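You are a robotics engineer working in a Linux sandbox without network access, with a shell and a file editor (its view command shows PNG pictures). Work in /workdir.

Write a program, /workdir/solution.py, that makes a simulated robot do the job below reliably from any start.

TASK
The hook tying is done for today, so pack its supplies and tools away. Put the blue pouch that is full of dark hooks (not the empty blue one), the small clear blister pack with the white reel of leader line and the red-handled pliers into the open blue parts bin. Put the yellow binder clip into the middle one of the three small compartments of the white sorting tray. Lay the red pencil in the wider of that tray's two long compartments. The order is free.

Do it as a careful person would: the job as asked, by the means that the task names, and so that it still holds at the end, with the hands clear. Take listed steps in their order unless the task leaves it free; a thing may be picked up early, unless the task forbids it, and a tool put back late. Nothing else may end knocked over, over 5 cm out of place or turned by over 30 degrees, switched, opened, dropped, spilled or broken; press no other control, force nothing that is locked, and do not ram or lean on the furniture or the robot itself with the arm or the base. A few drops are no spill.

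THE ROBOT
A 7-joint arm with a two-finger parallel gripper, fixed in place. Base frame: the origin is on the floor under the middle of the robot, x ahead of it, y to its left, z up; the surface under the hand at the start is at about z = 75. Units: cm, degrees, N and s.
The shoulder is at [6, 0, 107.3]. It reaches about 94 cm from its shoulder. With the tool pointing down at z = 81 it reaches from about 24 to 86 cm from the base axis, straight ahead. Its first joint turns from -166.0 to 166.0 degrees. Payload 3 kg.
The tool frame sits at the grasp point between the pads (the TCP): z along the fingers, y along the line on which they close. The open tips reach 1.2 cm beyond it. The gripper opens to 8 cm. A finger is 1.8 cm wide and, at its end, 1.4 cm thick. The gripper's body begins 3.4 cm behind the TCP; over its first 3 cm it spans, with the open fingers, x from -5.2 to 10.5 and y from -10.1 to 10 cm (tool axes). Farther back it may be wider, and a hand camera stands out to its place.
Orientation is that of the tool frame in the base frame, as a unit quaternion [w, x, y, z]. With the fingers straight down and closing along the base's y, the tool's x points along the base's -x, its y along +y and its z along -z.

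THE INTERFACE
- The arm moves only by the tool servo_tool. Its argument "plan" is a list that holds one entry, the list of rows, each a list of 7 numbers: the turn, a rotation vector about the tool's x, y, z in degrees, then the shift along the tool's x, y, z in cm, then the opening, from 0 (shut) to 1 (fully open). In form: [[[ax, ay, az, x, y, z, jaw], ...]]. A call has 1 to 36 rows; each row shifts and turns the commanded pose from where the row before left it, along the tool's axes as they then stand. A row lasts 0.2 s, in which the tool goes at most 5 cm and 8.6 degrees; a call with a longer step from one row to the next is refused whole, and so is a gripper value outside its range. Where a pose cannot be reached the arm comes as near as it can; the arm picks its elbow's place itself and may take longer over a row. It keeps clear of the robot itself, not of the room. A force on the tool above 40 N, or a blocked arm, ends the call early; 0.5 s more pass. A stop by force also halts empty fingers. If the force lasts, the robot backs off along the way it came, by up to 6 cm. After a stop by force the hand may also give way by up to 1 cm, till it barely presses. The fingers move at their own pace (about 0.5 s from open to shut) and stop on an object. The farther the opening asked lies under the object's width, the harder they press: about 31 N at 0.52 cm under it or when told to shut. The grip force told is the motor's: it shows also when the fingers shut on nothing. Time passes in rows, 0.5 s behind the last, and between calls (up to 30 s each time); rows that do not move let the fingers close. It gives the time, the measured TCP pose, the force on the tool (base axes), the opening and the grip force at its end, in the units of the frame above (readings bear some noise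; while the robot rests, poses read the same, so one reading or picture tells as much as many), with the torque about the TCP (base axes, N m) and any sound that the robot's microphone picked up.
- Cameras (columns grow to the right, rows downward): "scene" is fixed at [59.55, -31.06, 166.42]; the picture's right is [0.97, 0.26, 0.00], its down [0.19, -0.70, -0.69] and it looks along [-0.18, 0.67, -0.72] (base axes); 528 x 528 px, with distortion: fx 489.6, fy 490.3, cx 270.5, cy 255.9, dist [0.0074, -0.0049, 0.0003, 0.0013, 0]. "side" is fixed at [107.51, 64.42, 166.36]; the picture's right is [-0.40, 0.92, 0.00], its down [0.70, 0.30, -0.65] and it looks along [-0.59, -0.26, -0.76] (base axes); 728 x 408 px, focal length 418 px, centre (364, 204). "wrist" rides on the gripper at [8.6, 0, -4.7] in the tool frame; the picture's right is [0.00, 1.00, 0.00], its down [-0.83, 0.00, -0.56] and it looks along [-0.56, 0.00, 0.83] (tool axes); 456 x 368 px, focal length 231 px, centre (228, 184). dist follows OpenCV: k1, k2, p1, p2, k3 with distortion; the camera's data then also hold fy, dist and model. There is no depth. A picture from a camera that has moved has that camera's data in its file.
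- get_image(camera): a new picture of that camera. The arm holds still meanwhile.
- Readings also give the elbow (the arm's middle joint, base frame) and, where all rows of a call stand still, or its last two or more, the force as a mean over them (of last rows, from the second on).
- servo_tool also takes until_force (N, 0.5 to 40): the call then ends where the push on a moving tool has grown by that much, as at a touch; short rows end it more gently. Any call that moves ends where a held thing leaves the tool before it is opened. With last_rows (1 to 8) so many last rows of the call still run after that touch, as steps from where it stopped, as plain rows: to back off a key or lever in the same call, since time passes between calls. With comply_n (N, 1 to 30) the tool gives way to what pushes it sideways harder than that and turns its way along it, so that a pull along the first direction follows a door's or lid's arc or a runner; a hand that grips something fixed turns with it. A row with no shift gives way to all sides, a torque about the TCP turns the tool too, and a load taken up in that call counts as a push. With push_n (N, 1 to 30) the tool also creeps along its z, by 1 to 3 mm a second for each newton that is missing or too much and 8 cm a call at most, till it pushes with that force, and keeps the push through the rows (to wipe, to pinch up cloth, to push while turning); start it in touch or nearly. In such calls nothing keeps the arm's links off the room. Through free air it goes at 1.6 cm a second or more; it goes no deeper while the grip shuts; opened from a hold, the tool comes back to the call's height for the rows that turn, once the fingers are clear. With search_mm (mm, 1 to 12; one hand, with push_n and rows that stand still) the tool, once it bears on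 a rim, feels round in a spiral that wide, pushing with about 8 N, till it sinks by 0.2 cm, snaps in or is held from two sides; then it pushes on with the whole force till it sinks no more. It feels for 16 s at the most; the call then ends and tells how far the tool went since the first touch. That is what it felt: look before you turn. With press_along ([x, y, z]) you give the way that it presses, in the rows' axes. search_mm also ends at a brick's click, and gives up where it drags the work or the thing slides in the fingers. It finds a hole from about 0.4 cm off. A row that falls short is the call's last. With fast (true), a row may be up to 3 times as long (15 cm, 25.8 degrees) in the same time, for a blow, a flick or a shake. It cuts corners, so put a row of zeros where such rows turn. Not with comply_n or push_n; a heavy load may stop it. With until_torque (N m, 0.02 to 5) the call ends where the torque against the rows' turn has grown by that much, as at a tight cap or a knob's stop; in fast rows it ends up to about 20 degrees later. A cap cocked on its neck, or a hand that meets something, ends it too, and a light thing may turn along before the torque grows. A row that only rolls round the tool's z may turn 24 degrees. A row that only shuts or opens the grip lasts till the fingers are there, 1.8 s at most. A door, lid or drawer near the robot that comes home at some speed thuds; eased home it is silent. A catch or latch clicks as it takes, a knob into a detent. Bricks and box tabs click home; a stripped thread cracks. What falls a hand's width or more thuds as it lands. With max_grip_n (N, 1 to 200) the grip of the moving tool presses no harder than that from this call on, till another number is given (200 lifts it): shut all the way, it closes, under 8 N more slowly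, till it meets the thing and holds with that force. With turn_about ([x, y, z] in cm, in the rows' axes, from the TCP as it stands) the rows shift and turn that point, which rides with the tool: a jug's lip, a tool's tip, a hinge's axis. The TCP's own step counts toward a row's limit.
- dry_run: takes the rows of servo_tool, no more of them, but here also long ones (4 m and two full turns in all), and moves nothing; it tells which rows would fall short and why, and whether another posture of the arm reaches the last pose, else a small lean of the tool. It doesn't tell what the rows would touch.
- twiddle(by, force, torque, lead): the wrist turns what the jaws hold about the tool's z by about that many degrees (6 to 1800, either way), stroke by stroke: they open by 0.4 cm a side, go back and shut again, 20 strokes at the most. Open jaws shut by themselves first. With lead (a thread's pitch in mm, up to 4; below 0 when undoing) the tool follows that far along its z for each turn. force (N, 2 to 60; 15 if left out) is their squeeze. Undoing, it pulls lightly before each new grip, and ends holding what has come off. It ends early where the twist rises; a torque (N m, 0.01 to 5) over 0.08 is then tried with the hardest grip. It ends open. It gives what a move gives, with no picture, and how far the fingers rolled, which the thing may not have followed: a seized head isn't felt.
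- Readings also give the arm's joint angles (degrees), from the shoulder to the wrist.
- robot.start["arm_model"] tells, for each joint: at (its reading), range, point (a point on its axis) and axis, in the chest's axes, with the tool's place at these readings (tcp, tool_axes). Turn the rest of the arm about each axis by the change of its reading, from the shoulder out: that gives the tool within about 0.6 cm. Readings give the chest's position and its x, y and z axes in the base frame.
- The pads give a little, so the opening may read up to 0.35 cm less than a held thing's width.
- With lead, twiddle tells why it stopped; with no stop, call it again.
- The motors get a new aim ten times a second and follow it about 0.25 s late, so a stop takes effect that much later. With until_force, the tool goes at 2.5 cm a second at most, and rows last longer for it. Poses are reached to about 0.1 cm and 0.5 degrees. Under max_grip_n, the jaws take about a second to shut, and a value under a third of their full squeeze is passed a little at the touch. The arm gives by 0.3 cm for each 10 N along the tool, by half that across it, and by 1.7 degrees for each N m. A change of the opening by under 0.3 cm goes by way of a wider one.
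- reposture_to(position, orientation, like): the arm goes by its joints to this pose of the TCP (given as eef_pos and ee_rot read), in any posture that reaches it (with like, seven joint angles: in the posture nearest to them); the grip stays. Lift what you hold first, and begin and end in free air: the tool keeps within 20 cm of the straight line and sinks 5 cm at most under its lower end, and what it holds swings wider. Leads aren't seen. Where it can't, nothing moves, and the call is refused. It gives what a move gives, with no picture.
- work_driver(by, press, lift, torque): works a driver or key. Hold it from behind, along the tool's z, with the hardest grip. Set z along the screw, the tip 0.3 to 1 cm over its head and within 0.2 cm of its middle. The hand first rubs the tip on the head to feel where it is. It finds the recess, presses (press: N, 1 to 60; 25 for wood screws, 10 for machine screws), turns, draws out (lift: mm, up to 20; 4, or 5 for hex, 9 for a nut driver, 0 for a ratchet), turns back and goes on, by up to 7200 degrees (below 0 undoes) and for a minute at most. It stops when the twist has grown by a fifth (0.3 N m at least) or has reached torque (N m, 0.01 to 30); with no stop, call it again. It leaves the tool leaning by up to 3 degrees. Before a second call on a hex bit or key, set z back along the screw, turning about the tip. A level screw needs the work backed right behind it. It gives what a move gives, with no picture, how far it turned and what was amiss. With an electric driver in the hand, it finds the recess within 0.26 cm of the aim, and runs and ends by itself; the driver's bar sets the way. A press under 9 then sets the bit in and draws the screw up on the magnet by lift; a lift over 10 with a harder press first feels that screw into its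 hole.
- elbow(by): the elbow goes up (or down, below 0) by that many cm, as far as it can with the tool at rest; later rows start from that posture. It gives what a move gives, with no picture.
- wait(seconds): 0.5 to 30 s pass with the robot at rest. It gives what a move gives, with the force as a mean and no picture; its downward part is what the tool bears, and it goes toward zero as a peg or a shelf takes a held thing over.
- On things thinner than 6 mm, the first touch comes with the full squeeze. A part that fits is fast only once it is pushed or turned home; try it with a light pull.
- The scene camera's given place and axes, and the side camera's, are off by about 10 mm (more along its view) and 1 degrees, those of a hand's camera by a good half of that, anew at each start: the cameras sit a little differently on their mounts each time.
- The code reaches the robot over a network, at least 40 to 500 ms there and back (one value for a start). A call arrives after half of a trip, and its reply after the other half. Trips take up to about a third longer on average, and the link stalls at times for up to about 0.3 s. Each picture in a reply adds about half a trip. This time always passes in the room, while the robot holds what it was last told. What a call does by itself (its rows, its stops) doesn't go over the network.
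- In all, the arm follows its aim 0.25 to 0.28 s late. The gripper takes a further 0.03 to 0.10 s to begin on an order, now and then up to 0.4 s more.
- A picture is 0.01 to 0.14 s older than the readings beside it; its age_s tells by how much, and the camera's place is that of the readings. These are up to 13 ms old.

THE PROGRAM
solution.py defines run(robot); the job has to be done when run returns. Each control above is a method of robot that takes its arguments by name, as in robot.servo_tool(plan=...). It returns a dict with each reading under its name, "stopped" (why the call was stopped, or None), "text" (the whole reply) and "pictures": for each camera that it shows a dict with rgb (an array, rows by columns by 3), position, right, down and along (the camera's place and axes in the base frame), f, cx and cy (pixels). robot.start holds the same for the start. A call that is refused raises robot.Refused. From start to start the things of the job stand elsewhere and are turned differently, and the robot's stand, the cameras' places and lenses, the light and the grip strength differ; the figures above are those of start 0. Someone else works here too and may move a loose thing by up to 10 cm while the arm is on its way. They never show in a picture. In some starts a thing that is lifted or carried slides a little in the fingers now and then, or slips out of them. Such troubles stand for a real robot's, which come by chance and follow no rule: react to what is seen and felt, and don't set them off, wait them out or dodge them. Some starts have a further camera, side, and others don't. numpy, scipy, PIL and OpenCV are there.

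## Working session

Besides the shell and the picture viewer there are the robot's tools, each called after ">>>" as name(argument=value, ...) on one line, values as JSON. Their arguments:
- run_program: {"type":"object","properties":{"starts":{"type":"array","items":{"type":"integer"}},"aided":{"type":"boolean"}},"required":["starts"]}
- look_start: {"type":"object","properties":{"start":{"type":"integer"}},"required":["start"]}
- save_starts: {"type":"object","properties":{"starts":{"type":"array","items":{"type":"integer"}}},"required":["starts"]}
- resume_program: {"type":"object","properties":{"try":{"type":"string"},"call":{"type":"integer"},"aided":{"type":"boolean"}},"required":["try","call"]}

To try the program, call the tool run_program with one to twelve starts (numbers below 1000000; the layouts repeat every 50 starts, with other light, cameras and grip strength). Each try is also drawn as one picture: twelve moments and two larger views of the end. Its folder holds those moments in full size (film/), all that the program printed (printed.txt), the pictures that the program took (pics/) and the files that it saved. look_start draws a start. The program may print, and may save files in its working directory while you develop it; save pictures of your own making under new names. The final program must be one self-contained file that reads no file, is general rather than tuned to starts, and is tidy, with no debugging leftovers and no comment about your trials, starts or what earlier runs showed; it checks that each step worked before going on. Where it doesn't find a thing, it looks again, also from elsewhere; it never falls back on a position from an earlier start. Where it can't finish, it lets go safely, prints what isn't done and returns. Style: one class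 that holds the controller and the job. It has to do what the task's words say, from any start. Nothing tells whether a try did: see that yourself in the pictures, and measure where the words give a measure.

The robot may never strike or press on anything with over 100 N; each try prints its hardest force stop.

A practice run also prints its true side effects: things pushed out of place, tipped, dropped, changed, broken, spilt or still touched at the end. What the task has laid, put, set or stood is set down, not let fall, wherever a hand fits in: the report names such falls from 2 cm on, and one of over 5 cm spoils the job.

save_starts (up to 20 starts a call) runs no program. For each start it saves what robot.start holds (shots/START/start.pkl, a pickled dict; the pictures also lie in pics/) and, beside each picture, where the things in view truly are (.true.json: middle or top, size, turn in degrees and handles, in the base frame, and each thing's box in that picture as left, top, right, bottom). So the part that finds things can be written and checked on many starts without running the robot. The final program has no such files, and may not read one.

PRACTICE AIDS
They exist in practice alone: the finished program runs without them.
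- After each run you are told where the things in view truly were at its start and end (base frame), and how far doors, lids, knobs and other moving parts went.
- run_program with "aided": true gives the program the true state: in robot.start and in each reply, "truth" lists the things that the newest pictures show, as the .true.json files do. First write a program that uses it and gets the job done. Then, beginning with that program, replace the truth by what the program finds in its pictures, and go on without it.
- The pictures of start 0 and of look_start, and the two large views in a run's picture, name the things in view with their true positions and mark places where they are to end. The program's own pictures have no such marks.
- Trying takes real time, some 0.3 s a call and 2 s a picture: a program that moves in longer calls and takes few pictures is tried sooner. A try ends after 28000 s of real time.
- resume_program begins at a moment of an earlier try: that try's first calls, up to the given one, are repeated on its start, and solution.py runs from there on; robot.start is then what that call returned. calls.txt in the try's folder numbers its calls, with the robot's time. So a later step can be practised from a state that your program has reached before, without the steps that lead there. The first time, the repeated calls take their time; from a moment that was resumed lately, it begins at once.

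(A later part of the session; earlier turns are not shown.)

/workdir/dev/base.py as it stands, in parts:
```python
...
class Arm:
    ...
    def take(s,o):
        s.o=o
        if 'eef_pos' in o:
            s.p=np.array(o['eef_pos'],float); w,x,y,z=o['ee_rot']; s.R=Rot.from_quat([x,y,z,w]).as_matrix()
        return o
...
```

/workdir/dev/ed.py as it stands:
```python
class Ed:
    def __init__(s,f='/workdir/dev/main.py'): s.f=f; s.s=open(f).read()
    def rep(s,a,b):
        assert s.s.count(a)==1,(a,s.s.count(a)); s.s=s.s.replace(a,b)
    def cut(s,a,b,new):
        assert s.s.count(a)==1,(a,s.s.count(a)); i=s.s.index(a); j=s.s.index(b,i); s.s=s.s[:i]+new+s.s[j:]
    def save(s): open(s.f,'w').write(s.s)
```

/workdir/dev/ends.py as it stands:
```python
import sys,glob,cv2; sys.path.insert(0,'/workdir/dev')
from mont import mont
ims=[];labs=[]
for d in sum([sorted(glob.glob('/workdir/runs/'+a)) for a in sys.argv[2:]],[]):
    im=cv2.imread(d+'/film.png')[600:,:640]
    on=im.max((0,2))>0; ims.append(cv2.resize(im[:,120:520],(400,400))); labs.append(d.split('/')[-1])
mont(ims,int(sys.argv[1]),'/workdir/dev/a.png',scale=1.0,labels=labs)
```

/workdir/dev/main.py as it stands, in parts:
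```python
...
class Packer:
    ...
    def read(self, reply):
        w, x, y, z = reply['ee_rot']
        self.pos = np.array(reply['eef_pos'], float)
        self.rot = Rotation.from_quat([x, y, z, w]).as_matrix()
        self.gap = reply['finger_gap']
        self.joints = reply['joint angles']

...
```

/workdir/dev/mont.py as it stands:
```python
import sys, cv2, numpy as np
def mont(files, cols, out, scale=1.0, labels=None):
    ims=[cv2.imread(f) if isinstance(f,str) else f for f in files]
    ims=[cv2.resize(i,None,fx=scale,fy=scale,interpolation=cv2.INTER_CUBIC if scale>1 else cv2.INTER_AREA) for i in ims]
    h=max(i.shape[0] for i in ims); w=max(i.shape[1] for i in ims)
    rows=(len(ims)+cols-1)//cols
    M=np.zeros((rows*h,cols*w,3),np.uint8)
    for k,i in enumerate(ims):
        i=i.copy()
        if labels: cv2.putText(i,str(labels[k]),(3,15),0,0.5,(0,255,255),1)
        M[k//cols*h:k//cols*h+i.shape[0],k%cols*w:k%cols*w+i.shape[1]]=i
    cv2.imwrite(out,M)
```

>>> run_program(starts=[267,275,263,264,270,274,276,278,279,280,281,283], aided=true)

```text
start 267: the program ran to its end; ended at 587 s after 260 calls; force stops 0; side effects: none; picture: runs/049_start267/film.png
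truly, at the start (base frame, cm): hook pouch middle [54.0, 63.8, 76.0]; blue bin top [54.6, 35.2, 75.4], turned 153.0 degrees; leader line pack middle [25.6, 61.4, 76.0], turned 12.0 degrees; binder clip middle [11.5, 54.9, 75.4], turned -126.0 degrees; rig tray top [2.8, 75.9, 75.4], turned -153.0 degrees; pliers middle [39.0, 42.9, 75.8], turned -123.0 degrees; pencil middle [71.6, 48.6, 75.4], turned 159.0 degrees; rig tray top [5.5, 70.7, 75.4], turned -153.0 degrees; clip jaw middle [12.1, 55.7, 75.9], turned to -0.0 degrees (shut 0.0, open 24.0)
truly, at the end (base frame, cm): hook pouch middle [55.2, 43.4, 78.6]; blue bin top [54.0, 35.6, 75.4], turned 152.0 degrees; leader line pack middle [56.5, 37.5, 77.8], turned 62.0 degrees; binder clip middle [2.9, 75.9, 75.8], turned 121.0 degrees; rig tray top [2.8, 75.9, 75.4], turned -153.0 degrees; pliers middle [55.1, 35.9, 76.2], turned 62.0 degrees; pencil middle [5.7, 70.9, 75.8], turned -157.0 degrees; rig tray top [5.5, 70.7, 75.4], turned -153.0 degrees; sorting tray middle [4.5, 72.6, 76.7], turned -153.0 degrees; clip jaw middle [3.5, 75.1, 76.3], turned to -0.0 degrees (shut 0.0, open 24.0)
truly, parts that move: clip jaw turns from 0 (shut) to 24 (open) degrees: -0 at the start, -0 to -0 on the way, -0 at the end
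Trouble: stopped in row 13: the held thing left the tool; the commanded pose is now the measured one
Trouble: stopped in row 14: the held thing left the tool; the commanded pose is now the measured one
Trouble: no proper hold on the pencil
Trouble: no proper hold on the pencil
Everything is put away.

start 275: the program ran to its end; ended at 414 s after 166 calls; force stops 0; side effects: none; picture: runs/049_start275/film.png
truly, at the start (base frame, cm): hook pouch middle [50.5, 60.3, 76.0]; blue bin top [70.1, 18.9, 75.4], turned 89.0 degrees; leader line pack middle [35.9, 49.7, 76.0], turned -42.0 degrees; binder clip middle [9.2, 46.4, 75.4], turned 115.0 degrees; rig tray top [0.2, 75.8, 75.4], turned 163.0 degrees; pliers middle [34.6, 24.2, 75.8], turned 125.0 degrees; pencil middle [67.5, 45.6, 75.4], turned 138.0 degrees; rig tray top [-1.5, 70.1, 75.4], turned 163.0 degrees; clip jaw middle [9.6, 45.4, 75.9], turned to -0.0 degrees (shut 0.0, open 24.0); sorting tray middle [-0.8, 72.1, 76.7], turned 163.0 degrees
truly, at the end (base frame, cm): hook pouch middle [71.9, 21.1, 78.4]; blue bin top [70.1, 18.9, 75.4], turned 89.0 degrees; leader line pack middle [72.6, 16.8, 77.8], turned 180.0 degrees; binder clip middle [0.3, 76.4, 75.8], turned 74.0 degrees; rig tray top [0.3, 76.4, 75.4], turned 163.0 degrees; pliers middle [69.2, 18.0, 76.2], turned -1.0 degrees; pencil middle [-1.1, 70.5, 75.8], turned 164.0 degrees; rig tray top [-1.4, 70.7, 75.4], turned 163.0 degrees; sorting tray middle [-0.7, 72.8, 76.7], turned 163.0 degrees; clip jaw middle [0.0, 75.4, 76.3], turned to -0.0 degrees (shut 0.0, open 24.0)
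truly, parts that move: clip jaw turns from 0 (shut) to 24 (open) degrees: -0 at the start, -0 to -0 on the way, -0 at the end
Trouble: a finger landed on something beside the pliers
Trouble: a finger landed on something beside the pliers
Everything is put away.

start 263: the program ran to its end; ended at 325 s after 150 calls; force stops 0; side effects: none; picture: runs/049_start263/film.png
truly, at the start (base frame, cm): hook pouch middle [57.5, 53.2, 76.0]; blue bin top [75.9, 9.6, 75.4], turned -68.0 degrees; leader line pack middle [29.6, 44.7, 76.0], turned -147.0 degrees; binder clip middle [44.8, 46.1, 75.4], turned 159.0 degrees; rig tray top [11.1, 61.3, 75.4], turned -147.0 degrees; pliers middle [33.0, 27.4, 75.8], turned -30.0 degrees; pencil middle [77.4, 46.4, 75.4], turned 79.0 degrees; rig tray top [14.3, 56.3, 75.4], turned -147.0 degrees
truly, at the end (base frame, cm): hook pouch middle [72.8, 8.9, 79.9]; blue bin top [75.9, 9.6, 75.4], turned -68.0 degrees; leader line pack middle [74.1, 7.6, 77.8], turned -158.0 degrees; binder clip middle [11.0, 61.8, 75.8], turned -57.0 degrees; rig tray top [11.2, 61.4, 75.4], turned -147.0 degrees; pliers middle [75.9, 8.8, 76.2], turned 22.0 degrees; pencil middle [15.2, 57.0, 75.8], turned -148.0 degrees; rig tray top [14.4, 56.4, 75.4], turned -147.0 degrees; sorting tray middle [13.2, 58.2, 76.7], turned -147.0 degrees; clip jaw middle [10.4, 62.6, 76.3], turned to -0.0 degrees (shut 0.0, open 24.0)
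truly, parts that move: clip jaw turns from 0 (shut) to 24 (open) degrees: -0 at the start, -0 to -0 on the way, -0 at the end
Trouble: no proper hold on the clip
Everything is put away.

start 264: the program ran to its end; ended at 353 s after 148 calls; force stops 0; side effects: none; picture: runs/049_start264/film.png
truly, at the start (base frame, cm): hook pouch middle [54.0, 63.8, 76.0]; blue bin top [70.1, 17.5, 75.4], turned -51.0 degrees; leader line pack middle [35.0, 59.6, 76.0], turned 39.0 degrees; binder clip middle [31.6, 36.8, 75.4], turned 100.0 degrees; rig tray top [6.9, 67.1, 75.4], turned -136.0 degrees; pliers middle [42.4, 27.7, 75.8], turned -48.0 degrees; pencil middle [58.0, 32.6, 75.4], turned -3.0 degrees; rig tray top [11.1, 62.8, 75.4], turned -136.0 degrees; clip jaw middle [31.8, 35.8, 75.9], turned to -0.0 degrees (shut 0.0, open 24.0)
truly, at the end (base frame, cm): hook pouch middle [68.6, 16.2, 80.6]; blue bin top [70.1, 17.5, 75.4], turned -51.0 degrees; leader line pack middle [69.0, 14.9, 77.8], turned 39.0 degrees; binder clip middle [6.7, 67.3, 75.8], turned 137.0 degrees; rig tray top [6.9, 67.1, 75.4], turned -136.0 degrees; pliers middle [70.3, 16.5, 76.2], turned 39.0 degrees; pencil middle [11.0, 62.4, 75.8], turned 45.0 degrees; rig tray top [11.1, 62.8, 75.4], turned -136.0 degrees; sorting tray middle [9.6, 64.3, 76.7], turned -136.0 degrees; clip jaw middle [7.4, 66.6, 76.3], turned to -0.0 degrees (shut 0.0, open 24.0)
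truly, parts that move: clip jaw turns from 0 (shut) to 24 (open) degrees: -0 at the start, -0 to -0 on the way, -0 at the end
Trouble: the pencil did not stay in place
Everything is put away.

start 270: the program ran to its end; ended at 473 s after 191 calls; force stops 0; side effects: none; picture: runs/049_start270/film.png
truly, at the start (base frame, cm): hook pouch middle [54.0, 63.8, 76.0]; blue bin top [73.7, 11.3, 75.4], turned -115.0 degrees; leader line pack middle [27.9, 57.9, 76.0], turned -46.0 degrees; binder clip middle [23.9, 40.6, 75.4], turned 0.0 degrees; rig tray top [3.8, 78.8, 75.4], turned 132.0 degrees; pliers middle [42.5, 37.8, 75.8], turned -127.0 degrees; pencil middle [82.6, 37.4, 75.4], turned 127.0 degrees; rig tray top [-0.6, 74.8, 75.4], turned 132.0 degrees; clip jaw middle [22.9, 40.6, 75.9], turned to -0.0 degrees (shut 0.0, open 24.0)
truly, at the end (base frame, cm): hook pouch middle [72.4, 12.2, 79.7]; blue bin top [73.7, 11.3, 75.4], turned -115.0 degrees; leader line pack middle [70.8, 11.3, 77.9], turned 155.0 degrees; binder clip middle [3.8, 78.5, 75.8], turned -139.0 degrees; rig tray top [3.8, 78.8, 75.4], turned 132.0 degrees; pliers middle [71.8, 11.3, 76.2], turned -24.0 degrees; pencil middle [-0.5, 74.8, 75.8], turned 132.0 degrees; rig tray top [-0.6, 74.8, 75.4], turned 132.0 degrees; sorting tray middle [1.0, 76.2, 76.7], turned 132.0 degrees
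truly, parts that move: clip jaw turns from 0 (shut) to 24 (open) degrees: -0 at the start, -0 to -0 on the way, -0 at the end
Trouble: stopped in row 1: the held thing left the tool; the commanded pose is now the measured one
Trouble: stopped in row 10: the held thing left the tool; the commanded pose is now the measured one
Everything is put away.

start 274: the program ran to its end; ended at 375 s after 146 calls; force stops 0; side effects: none; picture: runs/049_start274/film.png
truly, at the start (base frame, cm): hook pouch middle [57.5, 60.3, 76.0]; blue bin top [78.7, 15.6, 75.4], turned -56.0 degrees; leader line pack middle [39.2, 53.6, 76.0], turned -158.0 degrees; binder clip middle [32.3, 40.8, 75.4], turned 157.0 degrees; rig tray top [11.0, 64.7, 75.4], turned -127.0 degrees; pliers middle [48.0, 41.5, 75.8], turned 7.0 degrees; pencil middle [85.6, 33.2, 75.4], turned 131.0 degrees; rig tray top [15.7, 61.1, 75.4], turned -127.0 degrees; clip jaw middle [33.3, 40.4, 75.9], turned to -0.0 degrees (shut 0.0, open 24.0); sorting tray middle [14.0, 62.4, 76.7], turned -127.0 degrees
truly, at the end (base frame, cm): hook pouch middle [76.7, 14.7, 80.1]; blue bin top [78.7, 15.6, 75.4], turned -56.0 degrees; leader line pack middle [77.1, 13.0, 77.8], turned -146.0 degrees; binder clip middle [10.9, 64.6, 75.8], turned 142.0 degrees; rig tray top [11.0, 64.7, 75.4], turned -127.0 degrees; pliers middle [78.6, 14.4, 76.2], turned 34.0 degrees; pencil middle [15.7, 61.8, 75.8], turned -127.0 degrees; rig tray top [15.7, 61.1, 75.4], turned -127.0 degrees; sorting tray middle [14.0, 62.4, 76.7], turned -127.0 degrees; clip jaw middle [11.7, 64.0, 76.3], turned to -0.0 degrees (shut 0.0, open 24.0)
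truly, parts that move: clip jaw turns from 0 (shut) to 24 (open) degrees: -0 at the start, -0 to -0 on the way, -0 at the end
Everything is put away.

start 276: the program ran to its end; ended at 436 s after 178 calls; force stops 0; side effects: none; picture: runs/049_start276/film.png
truly, at the start (base frame, cm): hook pouch middle [57.5, 53.2, 76.0]; blue bin top [69.2, 25.0, 75.4], turned -44.0 degrees; leader line pack middle [43.1, 36.1, 76.0], turned 45.0 degrees; binder clip middle [33.4, 35.1, 75.4], turned 125.0 degrees; rig tray top [12.1, 64.7, 75.4], turned 113.0 degrees; pliers middle [34.7, 23.2, 75.8], turned -62.0 degrees; pencil middle [60.9, 38.9, 75.5], turned -151.0 degrees; rig tray top [6.7, 62.4, 75.4], turned 113.0 degrees; clip jaw middle [33.9, 34.3, 75.9], turned to -0.0 degrees (shut 0.0, open 24.0)
truly, at the end (base frame, cm): hook pouch middle [66.1, 22.7, 79.7]; blue bin top [69.2, 25.0, 75.4], turned -45.0 degrees; leader line pack middle [68.2, 22.4, 77.8], turned 45.0 degrees; binder clip middle [12.0, 65.4, 75.8], turned 112.0 degrees; rig tray top [12.1, 64.7, 75.4], turned 113.0 degrees; pliers middle [69.2, 24.2, 76.2], turned 45.0 degrees; pencil middle [7.0, 62.0, 75.8], turned 113.0 degrees; rig tray top [6.7, 62.4, 75.4], turned 113.0 degrees; sorting tray middle [8.6, 63.2, 76.7], turned 113.0 degrees; clip jaw middle [12.4, 64.4, 76.3], turned to -0.0 degrees (shut 0.0, open 24.0)
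truly, parts that move: clip jaw turns from 0 (shut) to 24 (open) degrees: -0 at the start, -0 to -0 on the way, -0 at the end
Trouble: the pliers did not stay in place
Trouble: stopped in row 8: the held thing left the tool; the commanded pose is now the measured one
Trouble: stopped in row 5: the held thing left the tool; the commanded pose is now the measured one
Everything is put away.

start 278: the program ran to its end; ended at 381 s after 148 calls; force stops 0; side effects: none; picture: runs/049_start278/film.png
truly, at the start (base frame, cm): hook pouch middle [83.3, -3.1, 76.0]; blue bin top [63.2, -42.6, 75.4], turned 83.0 degrees; leader line pack middle [65.0, 9.1, 76.0], turned -16.0 degrees; binder clip middle [46.0, -11.1, 75.4], turned 178.0 degrees; rig tray top [55.2, 37.9, 75.4], turned -97.0 degrees; pliers middle [56.3, -17.6, 75.8], turned -171.0 degrees; pencil middle [83.4, -34.1, 75.4], turned 86.0 degrees; rig tray top [61.1, 37.1, 75.4], turned -97.0 degrees
truly, at the end (base frame, cm): hook pouch middle [65.9, -42.9, 79.8]; blue bin top [63.2, -42.6, 75.4], turned 83.0 degrees; binder clip middle [55.2, 38.1, 75.8], turned 83.0 degrees; rig tray top [55.2, 37.9, 75.4], turned -97.0 degrees; pliers middle [63.0, -43.1, 76.2], turned -1.0 degrees; pencil middle [61.1, 36.7, 75.8], turned 84.0 degrees; rig tray top [61.1, 37.1, 75.4], turned -97.0 degrees; clip jaw middle [55.1, 37.1, 76.3], turned to -0.0 degrees (shut 0.0, open 24.0); sorting tray middle [59.0, 37.4, 76.7], turned -97.0 degrees
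truly, parts that move: clip jaw turns from 0 (shut) to 24 (open) degrees: -0 at the start, -0 to -0 on the way, -0 at the end
Trouble: the pliers did not stay in place
Everything is put away.

start 279: the program ran to its end; ended at 302 s after 135 calls; force stops 0; side effects: none; picture: runs/049_start279/film.png
truly, at the start (base frame, cm): hook pouch middle [54.0, 56.8, 76.0]; blue bin top [71.0, 8.8, 75.4], turned 139.0 degrees; leader line pack middle [23.4, 57.5, 76.0], turned -139.0 degrees; binder clip middle [25.2, 43.4, 75.4], turned 138.0 degrees; rig tray top [-1.6, 66.6, 75.4], turned -48.0 degrees; pliers middle [45.3, 31.4, 75.8], turned 132.0 degrees; pencil middle [73.4, 39.1, 75.4], turned -4.0 degrees; rig tray top [2.8, 70.6, 75.4], turned -48.0 degrees
truly, at the end (base frame, cm): hook pouch middle [69.7, 12.2, 78.1]; blue bin top [71.0, 8.8, 75.4], turned 139.0 degrees; leader line pack middle [73.5, 9.9, 77.8], turned -131.0 degrees; binder clip middle [-1.6, 66.6, 75.8], turned 132.0 degrees; rig tray top [-1.6, 66.6, 75.4], turned -48.0 degrees; pliers middle [72.0, 8.5, 76.2], turned 48.0 degrees; pencil middle [2.5, 71.0, 75.8], turned -49.0 degrees; rig tray top [2.8, 70.6, 75.4], turned -48.0 degrees; clip jaw middle [-0.9, 65.9, 76.3], turned to -0.0 degrees (shut 0.0, open 24.0); sorting tray middle [1.2, 69.2, 76.7], turned -48.0 degrees
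truly, parts that move: clip jaw turns from 0 (shut) to 24 (open) degrees: -0 at the start, -0 to -0 on the way, -0 at the end
Everything is put away.

start 280: the program ran to its end; ended at 347 s after 165 calls; force stops 1, the hardest at 40 N; side effects: none; picture: runs/049_start280/film.png
truly, at the start (base frame, cm): hook pouch middle [78.3, 6.9, 76.0]; blue bin top [61.0, -32.6, 75.4], turned 42.0 degrees; leader line pack middle [59.8, 3.7, 76.0], turned -30.0 degrees; binder clip middle [41.8, 13.1, 75.4], turned -116.0 degrees; rig tray top [55.2, 44.1, 75.4], turned 98.0 degrees; pliers middle [43.1, -5.2, 75.8], turned 59.0 degrees; pencil middle [76.5, -35.5, 75.4], turned 91.0 degrees; rig tray top [49.3, 43.3, 75.4], turned 98.0 degrees; parts bin middle [61.0, -32.6, 81.2], turned 42.0 degrees
truly, at the end (base frame, cm): hook pouch middle [62.1, -33.7, 79.6]; blue bin top [61.0, -32.6, 75.4], turned 42.0 degrees; leader line pack middle [61.8, -35.4, 77.9], turned -48.0 degrees; binder clip middle [55.0, 44.3, 75.8], turned -83.0 degrees; rig tray top [55.1, 44.1, 75.4], turned 98.0 degrees; pliers middle [60.6, -33.4, 76.2], turned -48.0 degrees; pencil middle [49.1, 42.9, 75.8], turned 99.0 degrees; rig tray top [49.2, 43.3, 75.4], turned 98.0 degrees; sorting tray middle [51.3, 43.6, 76.7], turned 98.0 degrees; clip jaw middle [54.8, 45.3, 76.3], turned to -0.0 degrees (shut 0.0, open 24.0)
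truly, parts that move: clip jaw turns from 0 (shut) to 24 (open) degrees: -0 at the start, -0 to -0 on the way, -0 at the end
Trouble: the pliers did not stay in place
Trouble: no proper hold on the pliers
Everything is put away.

start 281: the program ran to its end; ended at 386 s after 152 calls; force stops 0; side effects: none; picture: runs/049_start281/film.png
truly, at the start (base frame, cm): hook pouch middle [54.0, 63.8, 76.0]; blue bin top [67.6, 27.7, 75.4], turned 57.0 degrees; leader line pack middle [43.1, 49.9, 76.0], turned 99.0 degrees; binder clip middle [27.7, 51.0, 75.4], turned -141.0 degrees; rig tray top [7.5, 70.7, 75.4], turned -156.0 degrees; pliers middle [51.6, 39.0, 75.8], turned -154.0 degrees; pencil middle [73.0, 45.5, 75.4], turned -11.0 degrees; rig tray top [9.9, 65.2, 75.4], turned -156.0 degrees
truly, at the end (base frame, cm): hook pouch middle [70.6, 25.7, 79.6]; blue bin top [67.6, 27.7, 75.4], turned 57.0 degrees; leader line pack middle [69.2, 25.1, 77.8], turned -33.0 degrees; binder clip middle [7.5, 70.7, 75.8], turned 114.0 degrees; rig tray top [7.5, 70.7, 75.4], turned -156.0 degrees; pliers middle [67.3, 27.2, 76.2], turned -34.0 degrees; pencil middle [9.2, 65.1, 75.8], turned 24.0 degrees; rig tray top [9.9, 65.2, 75.4], turned -156.0 degrees; sorting tray middle [9.1, 67.2, 76.7], turned -156.0 degrees; clip jaw middle [7.9, 69.8, 76.3], turned to -0.0 degrees (shut 0.0, open 24.0)
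truly, parts that move: clip jaw turns from 0 (shut) to 24 (open) degrees: -0 at the start, -0 to -0 on the way, -0 at the end
Everything is put away.

start 283: the program ran to its end; ended at 302 s after 146 calls; force stops 0; side effects: none; picture: runs/049_start283/film.png
truly, at the start (base frame, cm): hook pouch middle [54.0, 56.7, 76.0]; blue bin top [79.8, 13.9, 75.4], turned -152.0 degrees; leader line pack middle [42.9, 43.8, 76.0], turned 20.0 degrees; binder clip middle [23.9, 42.9, 75.4], turned -110.0 degrees; rig tray top [16.3, 54.6, 75.4], turned 48.0 degrees; pliers middle [34.8, 30.0, 75.8], turned -19.0 degrees; pencil middle [74.7, 41.6, 75.4], turned 176.0 degrees; rig tray top [11.8, 58.5, 75.4], turned 48.0 degrees
truly, at the end (base frame, cm): hook pouch middle [77.5, 18.0, 79.8]; blue bin top [79.8, 13.9, 75.4], turned -152.0 degrees; leader line pack middle [77.4, 15.6, 77.9], turned -62.0 degrees; binder clip middle [16.0, 54.9, 75.8], turned 142.0 degrees; rig tray top [16.3, 54.6, 75.4], turned 48.0 degrees; pliers middle [79.9, 14.4, 76.2], turned 119.0 degrees; pencil middle [11.8, 58.7, 75.8], turned 48.0 degrees; rig tray top [11.8, 58.5, 75.4], turned 48.0 degrees; clip jaw middle [16.8, 54.2, 76.3], turned to -0.0 degrees (shut 0.0, open 24.0); sorting tray middle [13.4, 57.1, 76.7], turned 48.0 degrees
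truly, parts that move: clip jaw turns from 0 (shut) to 24 (open) degrees: -0 at the start, -0 to -0 on the way, -0 at the end
Trouble: stopped in row 28: the held thing left the tool; the commanded pose is now the measured one
Everything is put away.
```

```bash
cd /workdir/dev; cat > e45.py <<'E'
from ed import Ed
e=Ed()
e.rep("""REACH, STRETCH = 71.0, 0.6
FAR = 82.0
LEFTMOST = 96.0
RAKE = 3.0
""","""# How far the wrist may be from the shoulder, and how much farther when nothing else helps.
REACH, STRETCH = 71.0, 0.6
# The distance from the shoulder beyond which a thing is hard to take.
FAR = 82.0
# The last bearing at which the arm looks around, short of the post on its stand.
LEFTMOST = 96.0
# How far one finger draws a thing in as the jaws narrow.
RAKE = 3.0
""")
e.rep('''        """Looks closely near a guess, if need be from other sides too; tells if the thing is there."""
''','''        """Looks closely near a guess, if need be from other sides too; tells if the thing is there.
        One that lies on top of the tray is matched again at that height."""
''')
e.save()
E
python e45.py; cd ..; cp dev/main.py solution.py; cp dev/main.py dev/main_v12.py; python -m py_compile solution.py; awk 'length>112' solution.py; grep -n -i 'open(\|pickle\|truth\|trial[^,)\[]\|start [0-9]\|debug\|sleep' solution.py; grep -n 'print(' solution.py; python - <<'E'
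import ast,re
s=open('/workdir/solution.py').read(); t=ast.parse(s)
names=[n.name for n in ast.walk(t) if isinstance(n,(ast.FunctionDef,ast.ClassDef))]+[x.id for n in t.body if isinstance(n,ast.Assign) for x in ast.walk(n.targets[0]) if isinstance(x,ast.Name)]
print('unused:',[n for n in names if len(re.findall(r'\b'+n+r'\b',s))<2])
E
ls -d runs/*_start{45,46,47,48,49,395,396,397,398,399,382,384} 2>/dev/null; md5sum solution.py
```

```text
1324:            print(f'Trouble: {trouble}')
1335:        print('Not put away: ' + ', '.join(missing) if missing else 'Everything is put away.')
unused: ['run', '__init__']
3b5c738e920c7cc444a8bc5ce98d3c48  solution.py
```

>>> run_program(starts=[45,46,47,48,49,1002,1009,1016,1023,1030,1037,1044], aided=false)

```text
start 45: the program ran to its end; ended at 441 s after 191 calls; force stops 0; side effects: none; picture: runs/050_start45/film.png
truly, at the start (base frame, cm): hook pouch middle [49.7, -54.0, 76.0]; blue bin top [9.9, -49.9, 75.4], turned 27.0 degrees; leader line pack middle [34.9, -32.0, 76.0], turned 179.0 degrees; binder clip middle [25.1, -27.4, 75.4], turned -150.0 degrees; rig tray top [48.4, -12.9, 75.4], turned -68.0 degrees; pliers middle [19.9, -35.8, 75.8], turned -32.0 degrees; pencil middle [19.9, -82.2, 75.4], turned -152.0 degrees; rig tray top [53.9, -10.7, 75.4], turned -68.0 degrees; clip jaw middle [26.0, -26.9, 75.9], turned to -0.0 degrees (shut 0.0, open 24.0); parts bin middle [9.9, -49.9, 81.2], turned 27.0 degrees; sorting tray middle [51.9, -11.5, 76.7], turned -68.0 degrees; foam board middle [50.8, -51.1, 75.3], turned -144.0 degrees
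truly, at the end (base frame, cm): hook pouch middle [10.3, -51.5, 79.9]; blue bin top [9.6, -50.0, 75.4], turned 28.0 degrees; leader line pack middle [11.0, -52.3, 77.8], turned 118.0 degrees; binder clip middle [47.7, -13.0, 75.8], turned 21.0 degrees; rig tray top [48.4, -12.9, 75.4], turned -68.0 degrees; pliers middle [10.8, -50.4, 76.2], turned -63.0 degrees; pencil middle [53.6, -10.3, 75.8], turned 112.0 degrees; rig tray top [53.9, -10.7, 75.4], turned -68.0 degrees; sorting tray middle [51.9, -11.5, 76.7], turned -68.0 degrees; clip jaw middle [46.7, -13.3, 76.3], turned to -0.0 degrees (shut 0.0, open 24.0); spool of braid middle [79.9, -23.3, 76.1], turned -143.0 degrees
truly, parts that move: clip jaw turns from 0 (shut) to 24 (open) degrees: -0 at the start, -0 to -0 on the way, -0 at the end
Trouble: the pliers did not stay in place
Trouble: stopped in row 9: the held thing left the tool; the commanded pose is now the measured one
Trouble: stopped in row 18: the held thing left the tool; the commanded pose is now the measured one
Everything is put away.

start 46: the program ran to its end; ended at 309 s after 143 calls; force stops 0; side effects: none; picture: runs/050_start46/film.png
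truly, at the start (base frame, cm): hook pouch middle [46.9, 56.7, 76.0]; blue bin top [46.8, 23.1, 75.4], turned 119.0 degrees; leader line pack middle [36.4, 42.5, 76.0], turned 168.0 degrees; binder clip middle [13.3, 40.1, 75.4], turned -52.0 degrees; rig tray top [6.1, 55.2, 75.4], turned 18.0 degrees; pliers middle [23.6, 32.7, 75.8], turned -121.0 degrees; pencil middle [59.6, 33.7, 75.4], turned -39.0 degrees; rig tray top [4.3, 60.9, 75.4], turned 18.0 degrees; parts bin middle [46.8, 23.1, 81.2], turned 119.0 degrees
truly, at the end (base frame, cm): hook pouch middle [47.7, 26.4, 78.3]; leader line pack middle [50.0, 22.5, 77.8], turned -150.0 degrees; binder clip middle [6.2, 55.3, 75.8], turned -71.0 degrees; rig tray top [6.1, 55.2, 75.4], turned 18.0 degrees; pliers middle [46.9, 24.1, 76.2], turned -151.0 degrees; pencil middle [4.8, 60.9, 75.8], turned -163.0 degrees; rig tray top [4.3, 60.9, 75.4], turned 18.0 degrees; clip jaw middle [5.9, 56.3, 76.3], turned to -0.0 degrees (shut 0.0, open 24.0); sorting tray middle [4.9, 58.8, 76.7], turned 18.0 degrees
truly, parts that move: clip jaw turns from 0 (shut) to 24 (open) degrees: -0 at the start, -0 to -0 on the way, -0 at the end
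Everything is put away.

start 47: the program ran to its end; ended at 328 s after 139 calls; force stops 0; side effects: none; picture: runs/050_start47/film.png
truly, at the start (base frame, cm): hook pouch middle [54.0, 56.8, 76.0]; blue bin top [64.1, 3.5, 75.4], turned -56.0 degrees; leader line pack middle [45.4, 39.2, 76.0], turned -158.0 degrees; binder clip middle [26.5, 54.6, 75.4], turned 45.0 degrees; rig tray top [12.5, 69.2, 75.4], turned 131.0 degrees; pliers middle [32.3, 26.8, 75.8], turned -44.0 degrees; pencil middle [72.9, 41.8, 75.4], turned -27.0 degrees; rig tray top [8.0, 65.4, 75.4], turned 131.0 degrees; clip jaw middle [25.8, 53.8, 75.9], turned to -0.0 degrees (shut 0.0, open 24.0)
truly, at the end (base frame, cm): hook pouch middle [61.7, 2.1, 79.8]; blue bin top [64.1, 3.5, 75.4], turned -56.0 degrees; leader line pack middle [62.6, 1.1, 77.8], turned -146.0 degrees; rig tray top [12.5, 69.2, 75.4], turned 131.0 degrees; pliers middle [63.9, 2.6, 76.2], turned 33.0 degrees; pencil middle [7.5, 65.9, 75.8], turned -49.0 degrees; rig tray top [8.0, 65.4, 75.4], turned 131.0 degrees; sorting tray middle [9.6, 66.8, 76.7], turned 131.0 degrees; clip jaw middle [13.2, 68.5, 76.3], turned to -0.0 degrees (shut 0.0, open 24.0)
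truly, parts that move: clip jaw turns from 0 (shut) to 24 (open) degrees: -0 at the start, -0 to -0 on the way, -0 at the end
Everything is put away.

start 48: the program ran to its end; ended at 408 s after 191 calls; force stops 0; side effects: none; picture: runs/050_start48/film.png
truly, at the start (base frame, cm): hook pouch middle [50.5, 60.3, 76.0]; blue bin top [63.9, 11.7, 75.4], turned -10.0 degrees; leader line pack middle [27.7, 58.5, 76.0], turned 138.0 degrees; binder clip middle [21.5, 39.8, 75.4], turned 40.0 degrees; rig tray top [5.5, 72.6, 75.4], turned 125.0 degrees; pliers middle [35.7, 43.9, 75.8], turned 140.0 degrees; pencil middle [61.1, 44.5, 75.4], turned 97.0 degrees; rig tray top [0.7, 69.2, 75.4], turned 125.0 degrees; parts bin middle [63.9, 11.7, 81.2], turned -10.0 degrees
truly, at the end (base frame, cm): hook pouch middle [64.2, 10.3, 80.5]; leader line pack middle [62.3, 9.4, 77.8], turned -99.0 degrees; binder clip middle [5.7, 72.7, 75.8], turned 125.0 degrees; rig tray top [5.5, 72.7, 75.4], turned 125.0 degrees; pliers middle [64.8, 11.1, 76.2], turned 80.0 degrees; pencil middle [-0.5, 70.9, 75.8], turned 126.0 degrees; rig tray top [0.7, 69.2, 75.4], turned 125.0 degrees; sorting tray middle [2.4, 70.5, 76.7], turned 125.0 degrees; clip jaw middle [6.3, 71.8, 76.3], turned to -0.0 degrees (shut 0.0, open 24.0)
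truly, parts that move: clip jaw turns from 0 (shut) to 24 (open) degrees: -0 at the start, -0 to -0 on the way, -0 at the end
Trouble: stopped in row 8: the held thing left the tool; the commanded pose is now the measured one
Trouble: stopped in row 13: the held thing left the tool; the commanded pose is now the measured one
Trouble: no proper hold on the pencil
Everything is put away.

start 49: the program ran to its end; ended at 407 s after 173 calls; force stops 0; side effects: none; picture: runs/050_start49/film.png
truly, at the start (base frame, cm): hook pouch middle [56.7, -46.9, 76.0]; blue bin top [11.4, -68.7, 75.4], turned 179.0 degrees; leader line pack middle [30.8, -22.9, 76.0], turned -122.0 degrees; binder clip middle [43.8, -36.4, 75.4], turned -5.0 degrees; rig tray top [66.7, 5.5, 75.4], turned -135.0 degrees; pliers middle [16.4, -34.3, 75.8], turned 28.0 degrees; pencil middle [48.9, -70.4, 75.4], turned 147.0 degrees; rig tray top [70.9, 1.2, 75.4], turned -135.0 degrees
truly, at the end (base frame, cm): hook pouch middle [13.0, -65.7, 80.3]; binder clip middle [66.6, 5.2, 75.8], turned 46.0 degrees; rig tray top [66.7, 5.4, 75.4], turned -135.0 degrees; pencil middle [71.0, 1.4, 75.8], turned -135.0 degrees; rig tray top [70.9, 1.2, 75.4], turned -135.0 degrees; clip jaw middle [65.9, 4.5, 76.3], turned to -0.0 degrees (shut 0.0, open 24.0); sorting tray middle [69.4, 2.7, 76.7], turned -135.0 degrees
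truly, parts that move: clip jaw turns from 0 (shut) to 24 (open) degrees: -0 at the start, -0 to -0 on the way, -0 at the end
Trouble: stopped in row 26: the held thing left the tool; the commanded pose is now the measured one
Everything is put away.

start 1002: the program ran to its end; ended at 355 s after 157 calls; force stops 0; side effects: none; picture: runs/050_start1002/film.png
truly, at the start (base frame, cm): hook pouch middle [54.0, 56.7, 76.0]; blue bin top [59.0, 5.4, 75.4], turned 40.0 degrees; leader line pack middle [19.5, 39.0, 76.0], turned 7.0 degrees; binder clip middle [34.8, 29.7, 75.4], turned 23.0 degrees; rig tray top [9.9, 56.4, 75.4], turned 7.0 degrees; pliers middle [47.4, 36.2, 75.8], turned 173.0 degrees; pencil middle [73.2, 20.0, 75.4], turned -110.0 degrees; rig tray top [9.1, 62.3, 75.4], turned 7.0 degrees; clip jaw middle [33.9, 29.3, 75.9], turned to -0.0 degrees (shut 0.0, open 24.0)
truly, at the end (base frame, cm): hook pouch middle [59.9, 4.2, 80.0]; blue bin top [59.0, 5.4, 75.4], turned 40.0 degrees; leader line pack middle [60.5, 3.5, 77.8], turned -50.0 degrees; binder clip middle [10.0, 56.3, 75.8], turned 98.0 degrees; rig tray top [9.9, 56.4, 75.4], turned 7.0 degrees; pliers middle [60.0, 5.3, 76.2], turned 130.0 degrees; pencil middle [9.8, 62.1, 75.8], turned -173.0 degrees; rig tray top [9.1, 62.3, 75.4], turned 7.0 degrees; clip jaw middle [10.1, 55.3, 76.3], turned to -0.0 degrees (shut 0.0, open 24.0); sorting tray middle [9.4, 60.2, 76.7], turned 7.0 degrees
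truly, parts that move: clip jaw turns from 0 (shut) to 24 (open) degrees: -0 at the start, -0 to -0 on the way, -0 at the end
Trouble: stopped in row 31: the held thing left the tool; the commanded pose is now the measured one
Everything is put away.

start 1009: the program ran to its end; ended at 305 s after 135 calls; force stops 0; side effects: none; picture: runs/050_start1009/film.png
truly, at the start (base frame, cm): hook pouch middle [61.1, 56.8, 76.0]; leader line pack middle [25.4, 45.1, 76.0], turned 155.0 degrees; binder clip middle [50.2, 43.1, 75.4], turned -140.0 degrees; rig tray top [7.6, 57.2, 75.4], turned -47.0 degrees; pliers middle [41.9, 29.0, 75.8], turned 69.0 degrees; pencil middle [65.9, 39.3, 75.4], turned -136.0 degrees; rig tray top [12.0, 61.3, 75.4], turned -47.0 degrees; sorting tray middle [10.4, 59.8, 76.7], turned -47.0 degrees; clip jaw middle [50.9, 43.8, 75.9], turned to -0.0 degrees (shut 0.0, open 24.0)
truly, at the end (base frame, cm): hook pouch middle [62.9, 8.5, 80.2]; leader line pack middle [62.1, 9.1, 77.8], turned -57.0 degrees; binder clip middle [7.9, 57.5, 75.8], turned 132.0 degrees; rig tray top [7.8, 57.4, 75.4], turned -47.0 degrees; pliers middle [62.9, 11.8, 76.2], turned 124.0 degrees; pencil middle [12.4, 61.5, 75.8], turned 132.0 degrees; rig tray top [12.2, 61.5, 75.4], turned -47.0 degrees; clip jaw middle [8.6, 56.7, 76.3], turned to -0.0 degrees (shut 0.0, open 24.0); sorting tray middle [10.6, 60.0, 76.7], turned -47.0 degrees
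truly, parts that move: clip jaw turns from 0 (shut) to 24 (open) degrees: -0 at the start, -0 to -0 on the way, -0 at the end
Everything is put away.

start 1016: the program ran to its end; ended at 368 s after 171 calls; force stops 0; side effects: none; picture: runs/050_start1016/film.png
truly, at the start (base frame, cm): hook pouch middle [54.0, 49.7, 76.0]; blue bin top [66.6, 9.1, 75.4], turned 135.0 degrees; leader line pack middle [35.8, 42.2, 76.0], turned -152.0 degrees; binder clip middle [32.6, 20.8, 75.4], turned 56.0 degrees; rig tray top [8.8, 51.1, 75.4], turned -97.0 degrees; pliers middle [46.6, 26.4, 75.8], turned 45.0 degrees; pencil middle [68.9, 40.2, 75.4], turned -68.0 degrees; rig tray top [14.7, 50.4, 75.4], turned -97.0 degrees; clip jaw middle [32.0, 19.9, 75.9], turned to -0.0 degrees (shut 0.0, open 24.0); parts bin middle [66.6, 9.1, 81.2], turned 135.0 degrees
truly, at the end (base frame, cm): hook pouch middle [66.0, 12.6, 78.4]; blue bin top [66.6, 9.1, 75.4], turned 135.0 degrees; leader line pack middle [69.7, 9.7, 77.8], turned -133.0 degrees; binder clip middle [8.9, 51.3, 75.8], turned 172.0 degrees; rig tray top [8.8, 51.1, 75.4], turned -97.0 degrees; pliers middle [67.2, 8.7, 76.2], turned 45.0 degrees; pencil middle [14.4, 50.4, 75.8], turned 83.0 degrees; rig tray top [14.7, 50.4, 75.4], turned -97.0 degrees; sorting tray middle [12.6, 50.7, 76.7], turned -97.0 degrees; clip jaw middle [9.9, 51.2, 76.3], turned to -0.0 degrees (shut 0.0, open 24.0)
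truly, parts that move: clip jaw turns from 0 (shut) to 24 (open) degrees: -0 at the start, -0 to -0 on the way, -0 at the end
Trouble: stopped in row 8: the held thing left the tool; the commanded pose is now the measured one
Trouble: stopped in row 14: the held thing left the tool; the commanded pose is now the measured one
Everything is put away.

start 1023: the program ran to its end; ended at 307 s after 136 calls; force stops 0; side effects: none; picture: runs/050_start1023/film.png
truly, at the start (base frame, cm): hook pouch middle [78.3, 6.9, 76.0]; blue bin top [56.5, -33.6, 75.4], turned -35.0 degrees; leader line pack middle [42.2, 25.6, 76.0], turned 106.0 degrees; binder clip middle [42.7, -4.8, 75.4], turned -23.0 degrees; rig tray top [46.1, 47.8, 75.4], turned -107.0 degrees; pliers middle [54.7, -2.4, 75.8], turned -92.0 degrees; pencil middle [85.2, -14.4, 75.4], turned -86.0 degrees; rig tray top [51.7, 46.1, 75.4], turned -107.0 degrees; clip jaw middle [41.7, -4.4, 75.9], turned to -0.0 degrees (shut 0.0, open 24.0)
truly, at the end (base frame, cm): hook pouch middle [56.2, -34.7, 79.7]; blue bin top [56.5, -33.6, 75.4], turned -35.0 degrees; leader line pack middle [55.1, -35.7, 77.8], turned -125.0 degrees; binder clip middle [46.1, 47.8, 75.8], turned 163.0 degrees; rig tray top [46.1, 47.8, 75.4], turned -107.0 degrees; pliers middle [56.8, -34.4, 76.2], turned 55.0 degrees; pencil middle [52.0, 46.7, 75.8], turned -106.0 degrees; rig tray top [51.7, 46.1, 75.4], turned -107.0 degrees; clip jaw middle [47.1, 47.5, 76.3], turned to -0.0 degrees (shut 0.0, open 24.0); sorting tray middle [49.7, 46.7, 76.7], turned -107.0 degrees
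truly, parts that move: clip jaw turns from 0 (shut) to 24 (open) degrees: -0 at the start, -0 to -0 on the way, -0 at the end
Everything is put away.

start 1030: the program ran to its end; ended at 294 s after 139 calls; force stops 0; side effects: none; picture: runs/050_start1030/film.png
truly, at the start (base frame, cm): hook pouch middle [78.3, 6.9, 76.0]; blue bin top [61.0, -32.6, 75.4], turned 42.0 degrees; leader line pack middle [59.8, 3.7, 76.0], turned -30.0 degrees; binder clip middle [41.8, 13.1, 75.4], turned -116.0 degrees; rig tray top [55.2, 44.1, 75.4], turned 98.0 degrees; pliers middle [43.1, -5.2, 75.8], turned 59.0 degrees; pencil middle [76.5, -35.5, 75.4], turned 91.0 degrees; rig tray top [49.3, 43.3, 75.4], turned 98.0 degrees
truly, at the end (base frame, cm): hook pouch middle [62.3, -35.3, 79.8]; blue bin top [61.0, -32.6, 75.4], turned 42.0 degrees; leader line pack middle [61.6, -35.3, 77.9], turned -48.0 degrees; binder clip middle [55.1, 44.1, 75.8], turned -82.0 degrees; rig tray top [55.0, 44.1, 75.4], turned 98.0 degrees; pliers middle [60.5, -33.4, 76.2], turned -49.0 degrees; pencil middle [49.3, 42.9, 75.8], turned 99.0 degrees; rig tray top [49.2, 43.3, 75.4], turned 98.0 degrees; sorting tray middle [51.3, 43.6, 76.7], turned 98.0 degrees; clip jaw middle [54.9, 45.1, 76.3], turned to -0.0 degrees (shut 0.0, open 24.0)
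truly, parts that move: clip jaw turns from 0 (shut) to 24 (open) degrees: -0 at the start, -0 to -0 on the way, -0 at the end
Everything is put away.

start 1037: the program ran to its end; ended at 435 s after 164 calls; force stops 1, the hardest at 40 N; side effects: none; picture: runs/050_start1037/film.png
truly, at the start (base frame, cm): hook pouch middle [57.5, 60.3, 76.0]; leader line pack middle [33.1, 33.7, 76.0], turned -47.0 degrees; binder clip middle [32.0, 56.2, 75.4], turned -163.0 degrees; rig tray top [5.6, 74.0, 75.4], turned -138.0 degrees; pliers middle [42.7, 43.1, 75.8], turned 149.0 degrees; pencil middle [78.5, 42.5, 75.4], turned 108.0 degrees; rig tray top [9.6, 69.6, 75.4], turned -138.0 degrees; clip jaw middle [33.0, 56.5, 75.9], turned to -0.0 degrees (shut 0.0, open 24.0)
truly, at the end (base frame, cm): hook pouch middle [73.0, 24.3, 79.4]; leader line pack middle [71.9, 25.6, 77.8], turned 154.0 degrees; binder clip middle [5.5, 74.0, 75.8], turned 132.0 degrees; rig tray top [5.6, 73.9, 75.4], turned -138.0 degrees; pliers middle [70.2, 27.0, 76.2], turned 154.0 degrees; pencil middle [10.1, 70.0, 75.8], turned -137.0 degrees; rig tray top [9.6, 69.5, 75.4], turned -138.0 degrees; sorting tray middle [8.2, 71.1, 76.7], turned -138.0 degrees; clip jaw middle [6.2, 73.2, 76.3], turned to -0.0 degrees (shut 0.0, open 24.0)
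truly, parts that move: clip jaw turns from 0 (shut) to 24 (open) degrees: -0 at the start, -0 to 1 on the way, -0 at the end
Trouble: stopped in row 14: the force on the tool passed its limit at 40 N (the readings are from after the stop); the commanded pose is now the measured one
Everything is put away.

start 1044: the program ran to its end; ended at 319 s after 134 calls; force stops 0; side effects: none; picture: runs/050_start1044/film.png
truly, at the start (base frame, cm): hook pouch middle [78.3, 1.9, 76.0]; blue bin top [66.0, -31.4, 75.4], turned -149.0 degrees; leader line pack middle [40.5, 8.4, 76.0], turned -7.0 degrees; binder clip middle [42.6, 18.6, 75.4], turned -102.0 degrees; rig tray top [45.7, 41.5, 75.4], turned -81.0 degrees; pliers middle [47.6, -7.1, 75.8], turned 48.0 degrees; pencil middle [70.9, -13.0, 75.4], turned -173.0 degrees; rig tray top [51.6, 42.4, 75.4], turned -81.0 degrees; parts bin middle [66.0, -31.4, 81.2], turned -149.0 degrees
truly, at the end (base frame, cm): hook pouch middle [64.2, -29.2, 80.1]; blue bin top [66.0, -31.4, 75.4], turned -149.0 degrees; leader line pack middle [64.2, -29.3, 77.8], turned -59.0 degrees; binder clip middle [45.5, 41.4, 75.8], turned -83.0 degrees; rig tray top [45.7, 41.5, 75.4], turned -81.0 degrees; pliers middle [64.9, -31.1, 76.2], turned -59.0 degrees; pencil middle [51.5, 43.5, 75.8], turned -81.0 degrees; rig tray top [51.6, 42.4, 75.4], turned -81.0 degrees; clip jaw middle [45.4, 42.4, 76.3], turned to -0.0 degrees (shut 0.0, open 24.0); sorting tray middle [49.5, 42.1, 76.7], turned -81.0 degrees
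truly, parts that move: clip jaw turns from 0 (shut) to 24 (open) degrees: -0 at the start, -0 to -0 on the way, -0 at the end
Everything is put away.
```

```bash
cd /workdir; python dev/ends.py 4 "050*"; python - <<'E'
import cv2
a=cv2.imread('/workdir/dev/a.png'); cv2.imwrite('/workdir/dev/a.png',cv2.resize(a,None,fx=.85,fy=.85,interpolation=cv2.INTER_AREA))
E
ls runs/050_start49/pics | grep png | tr '\n' ' ' | tail -c 500; echo; ls runs/050_start1037; cat runs/050_start1037/printed.txt | cut -c1-100
```

```text
_wrist.png 101_wrist.png 103_wrist.png 105_wrist.png 112_wrist.png 115_wrist.png 122_wrist.png 124_wrist.png 126_wrist.png 128_wrist.png 131_wrist.png 133_wrist.png 136_wrist.png 137_scene.png 138_side.png 140_wrist.png 142_wrist.png 145_wrist.png 147_wrist.png 150_wrist.png 152_wrist.png 154_wrist.png 157_wrist.png 159_wrist.png 161_wrist.png 163_wrist.png 166_wrist.png 168_wrist.png 170_wrist.png 178_wrist.png 183_wrist.png 186_wrist.png 188_wrist.png 190_wrist.png 200_wrist.png 206_wrist.png 
calls.txt
film
film.png
pics
printed.txt
solution.py
Trouble: stopped in row 14: the force on the tool passed its limit at 40 N (the readings are from af
Everything is put away.
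```

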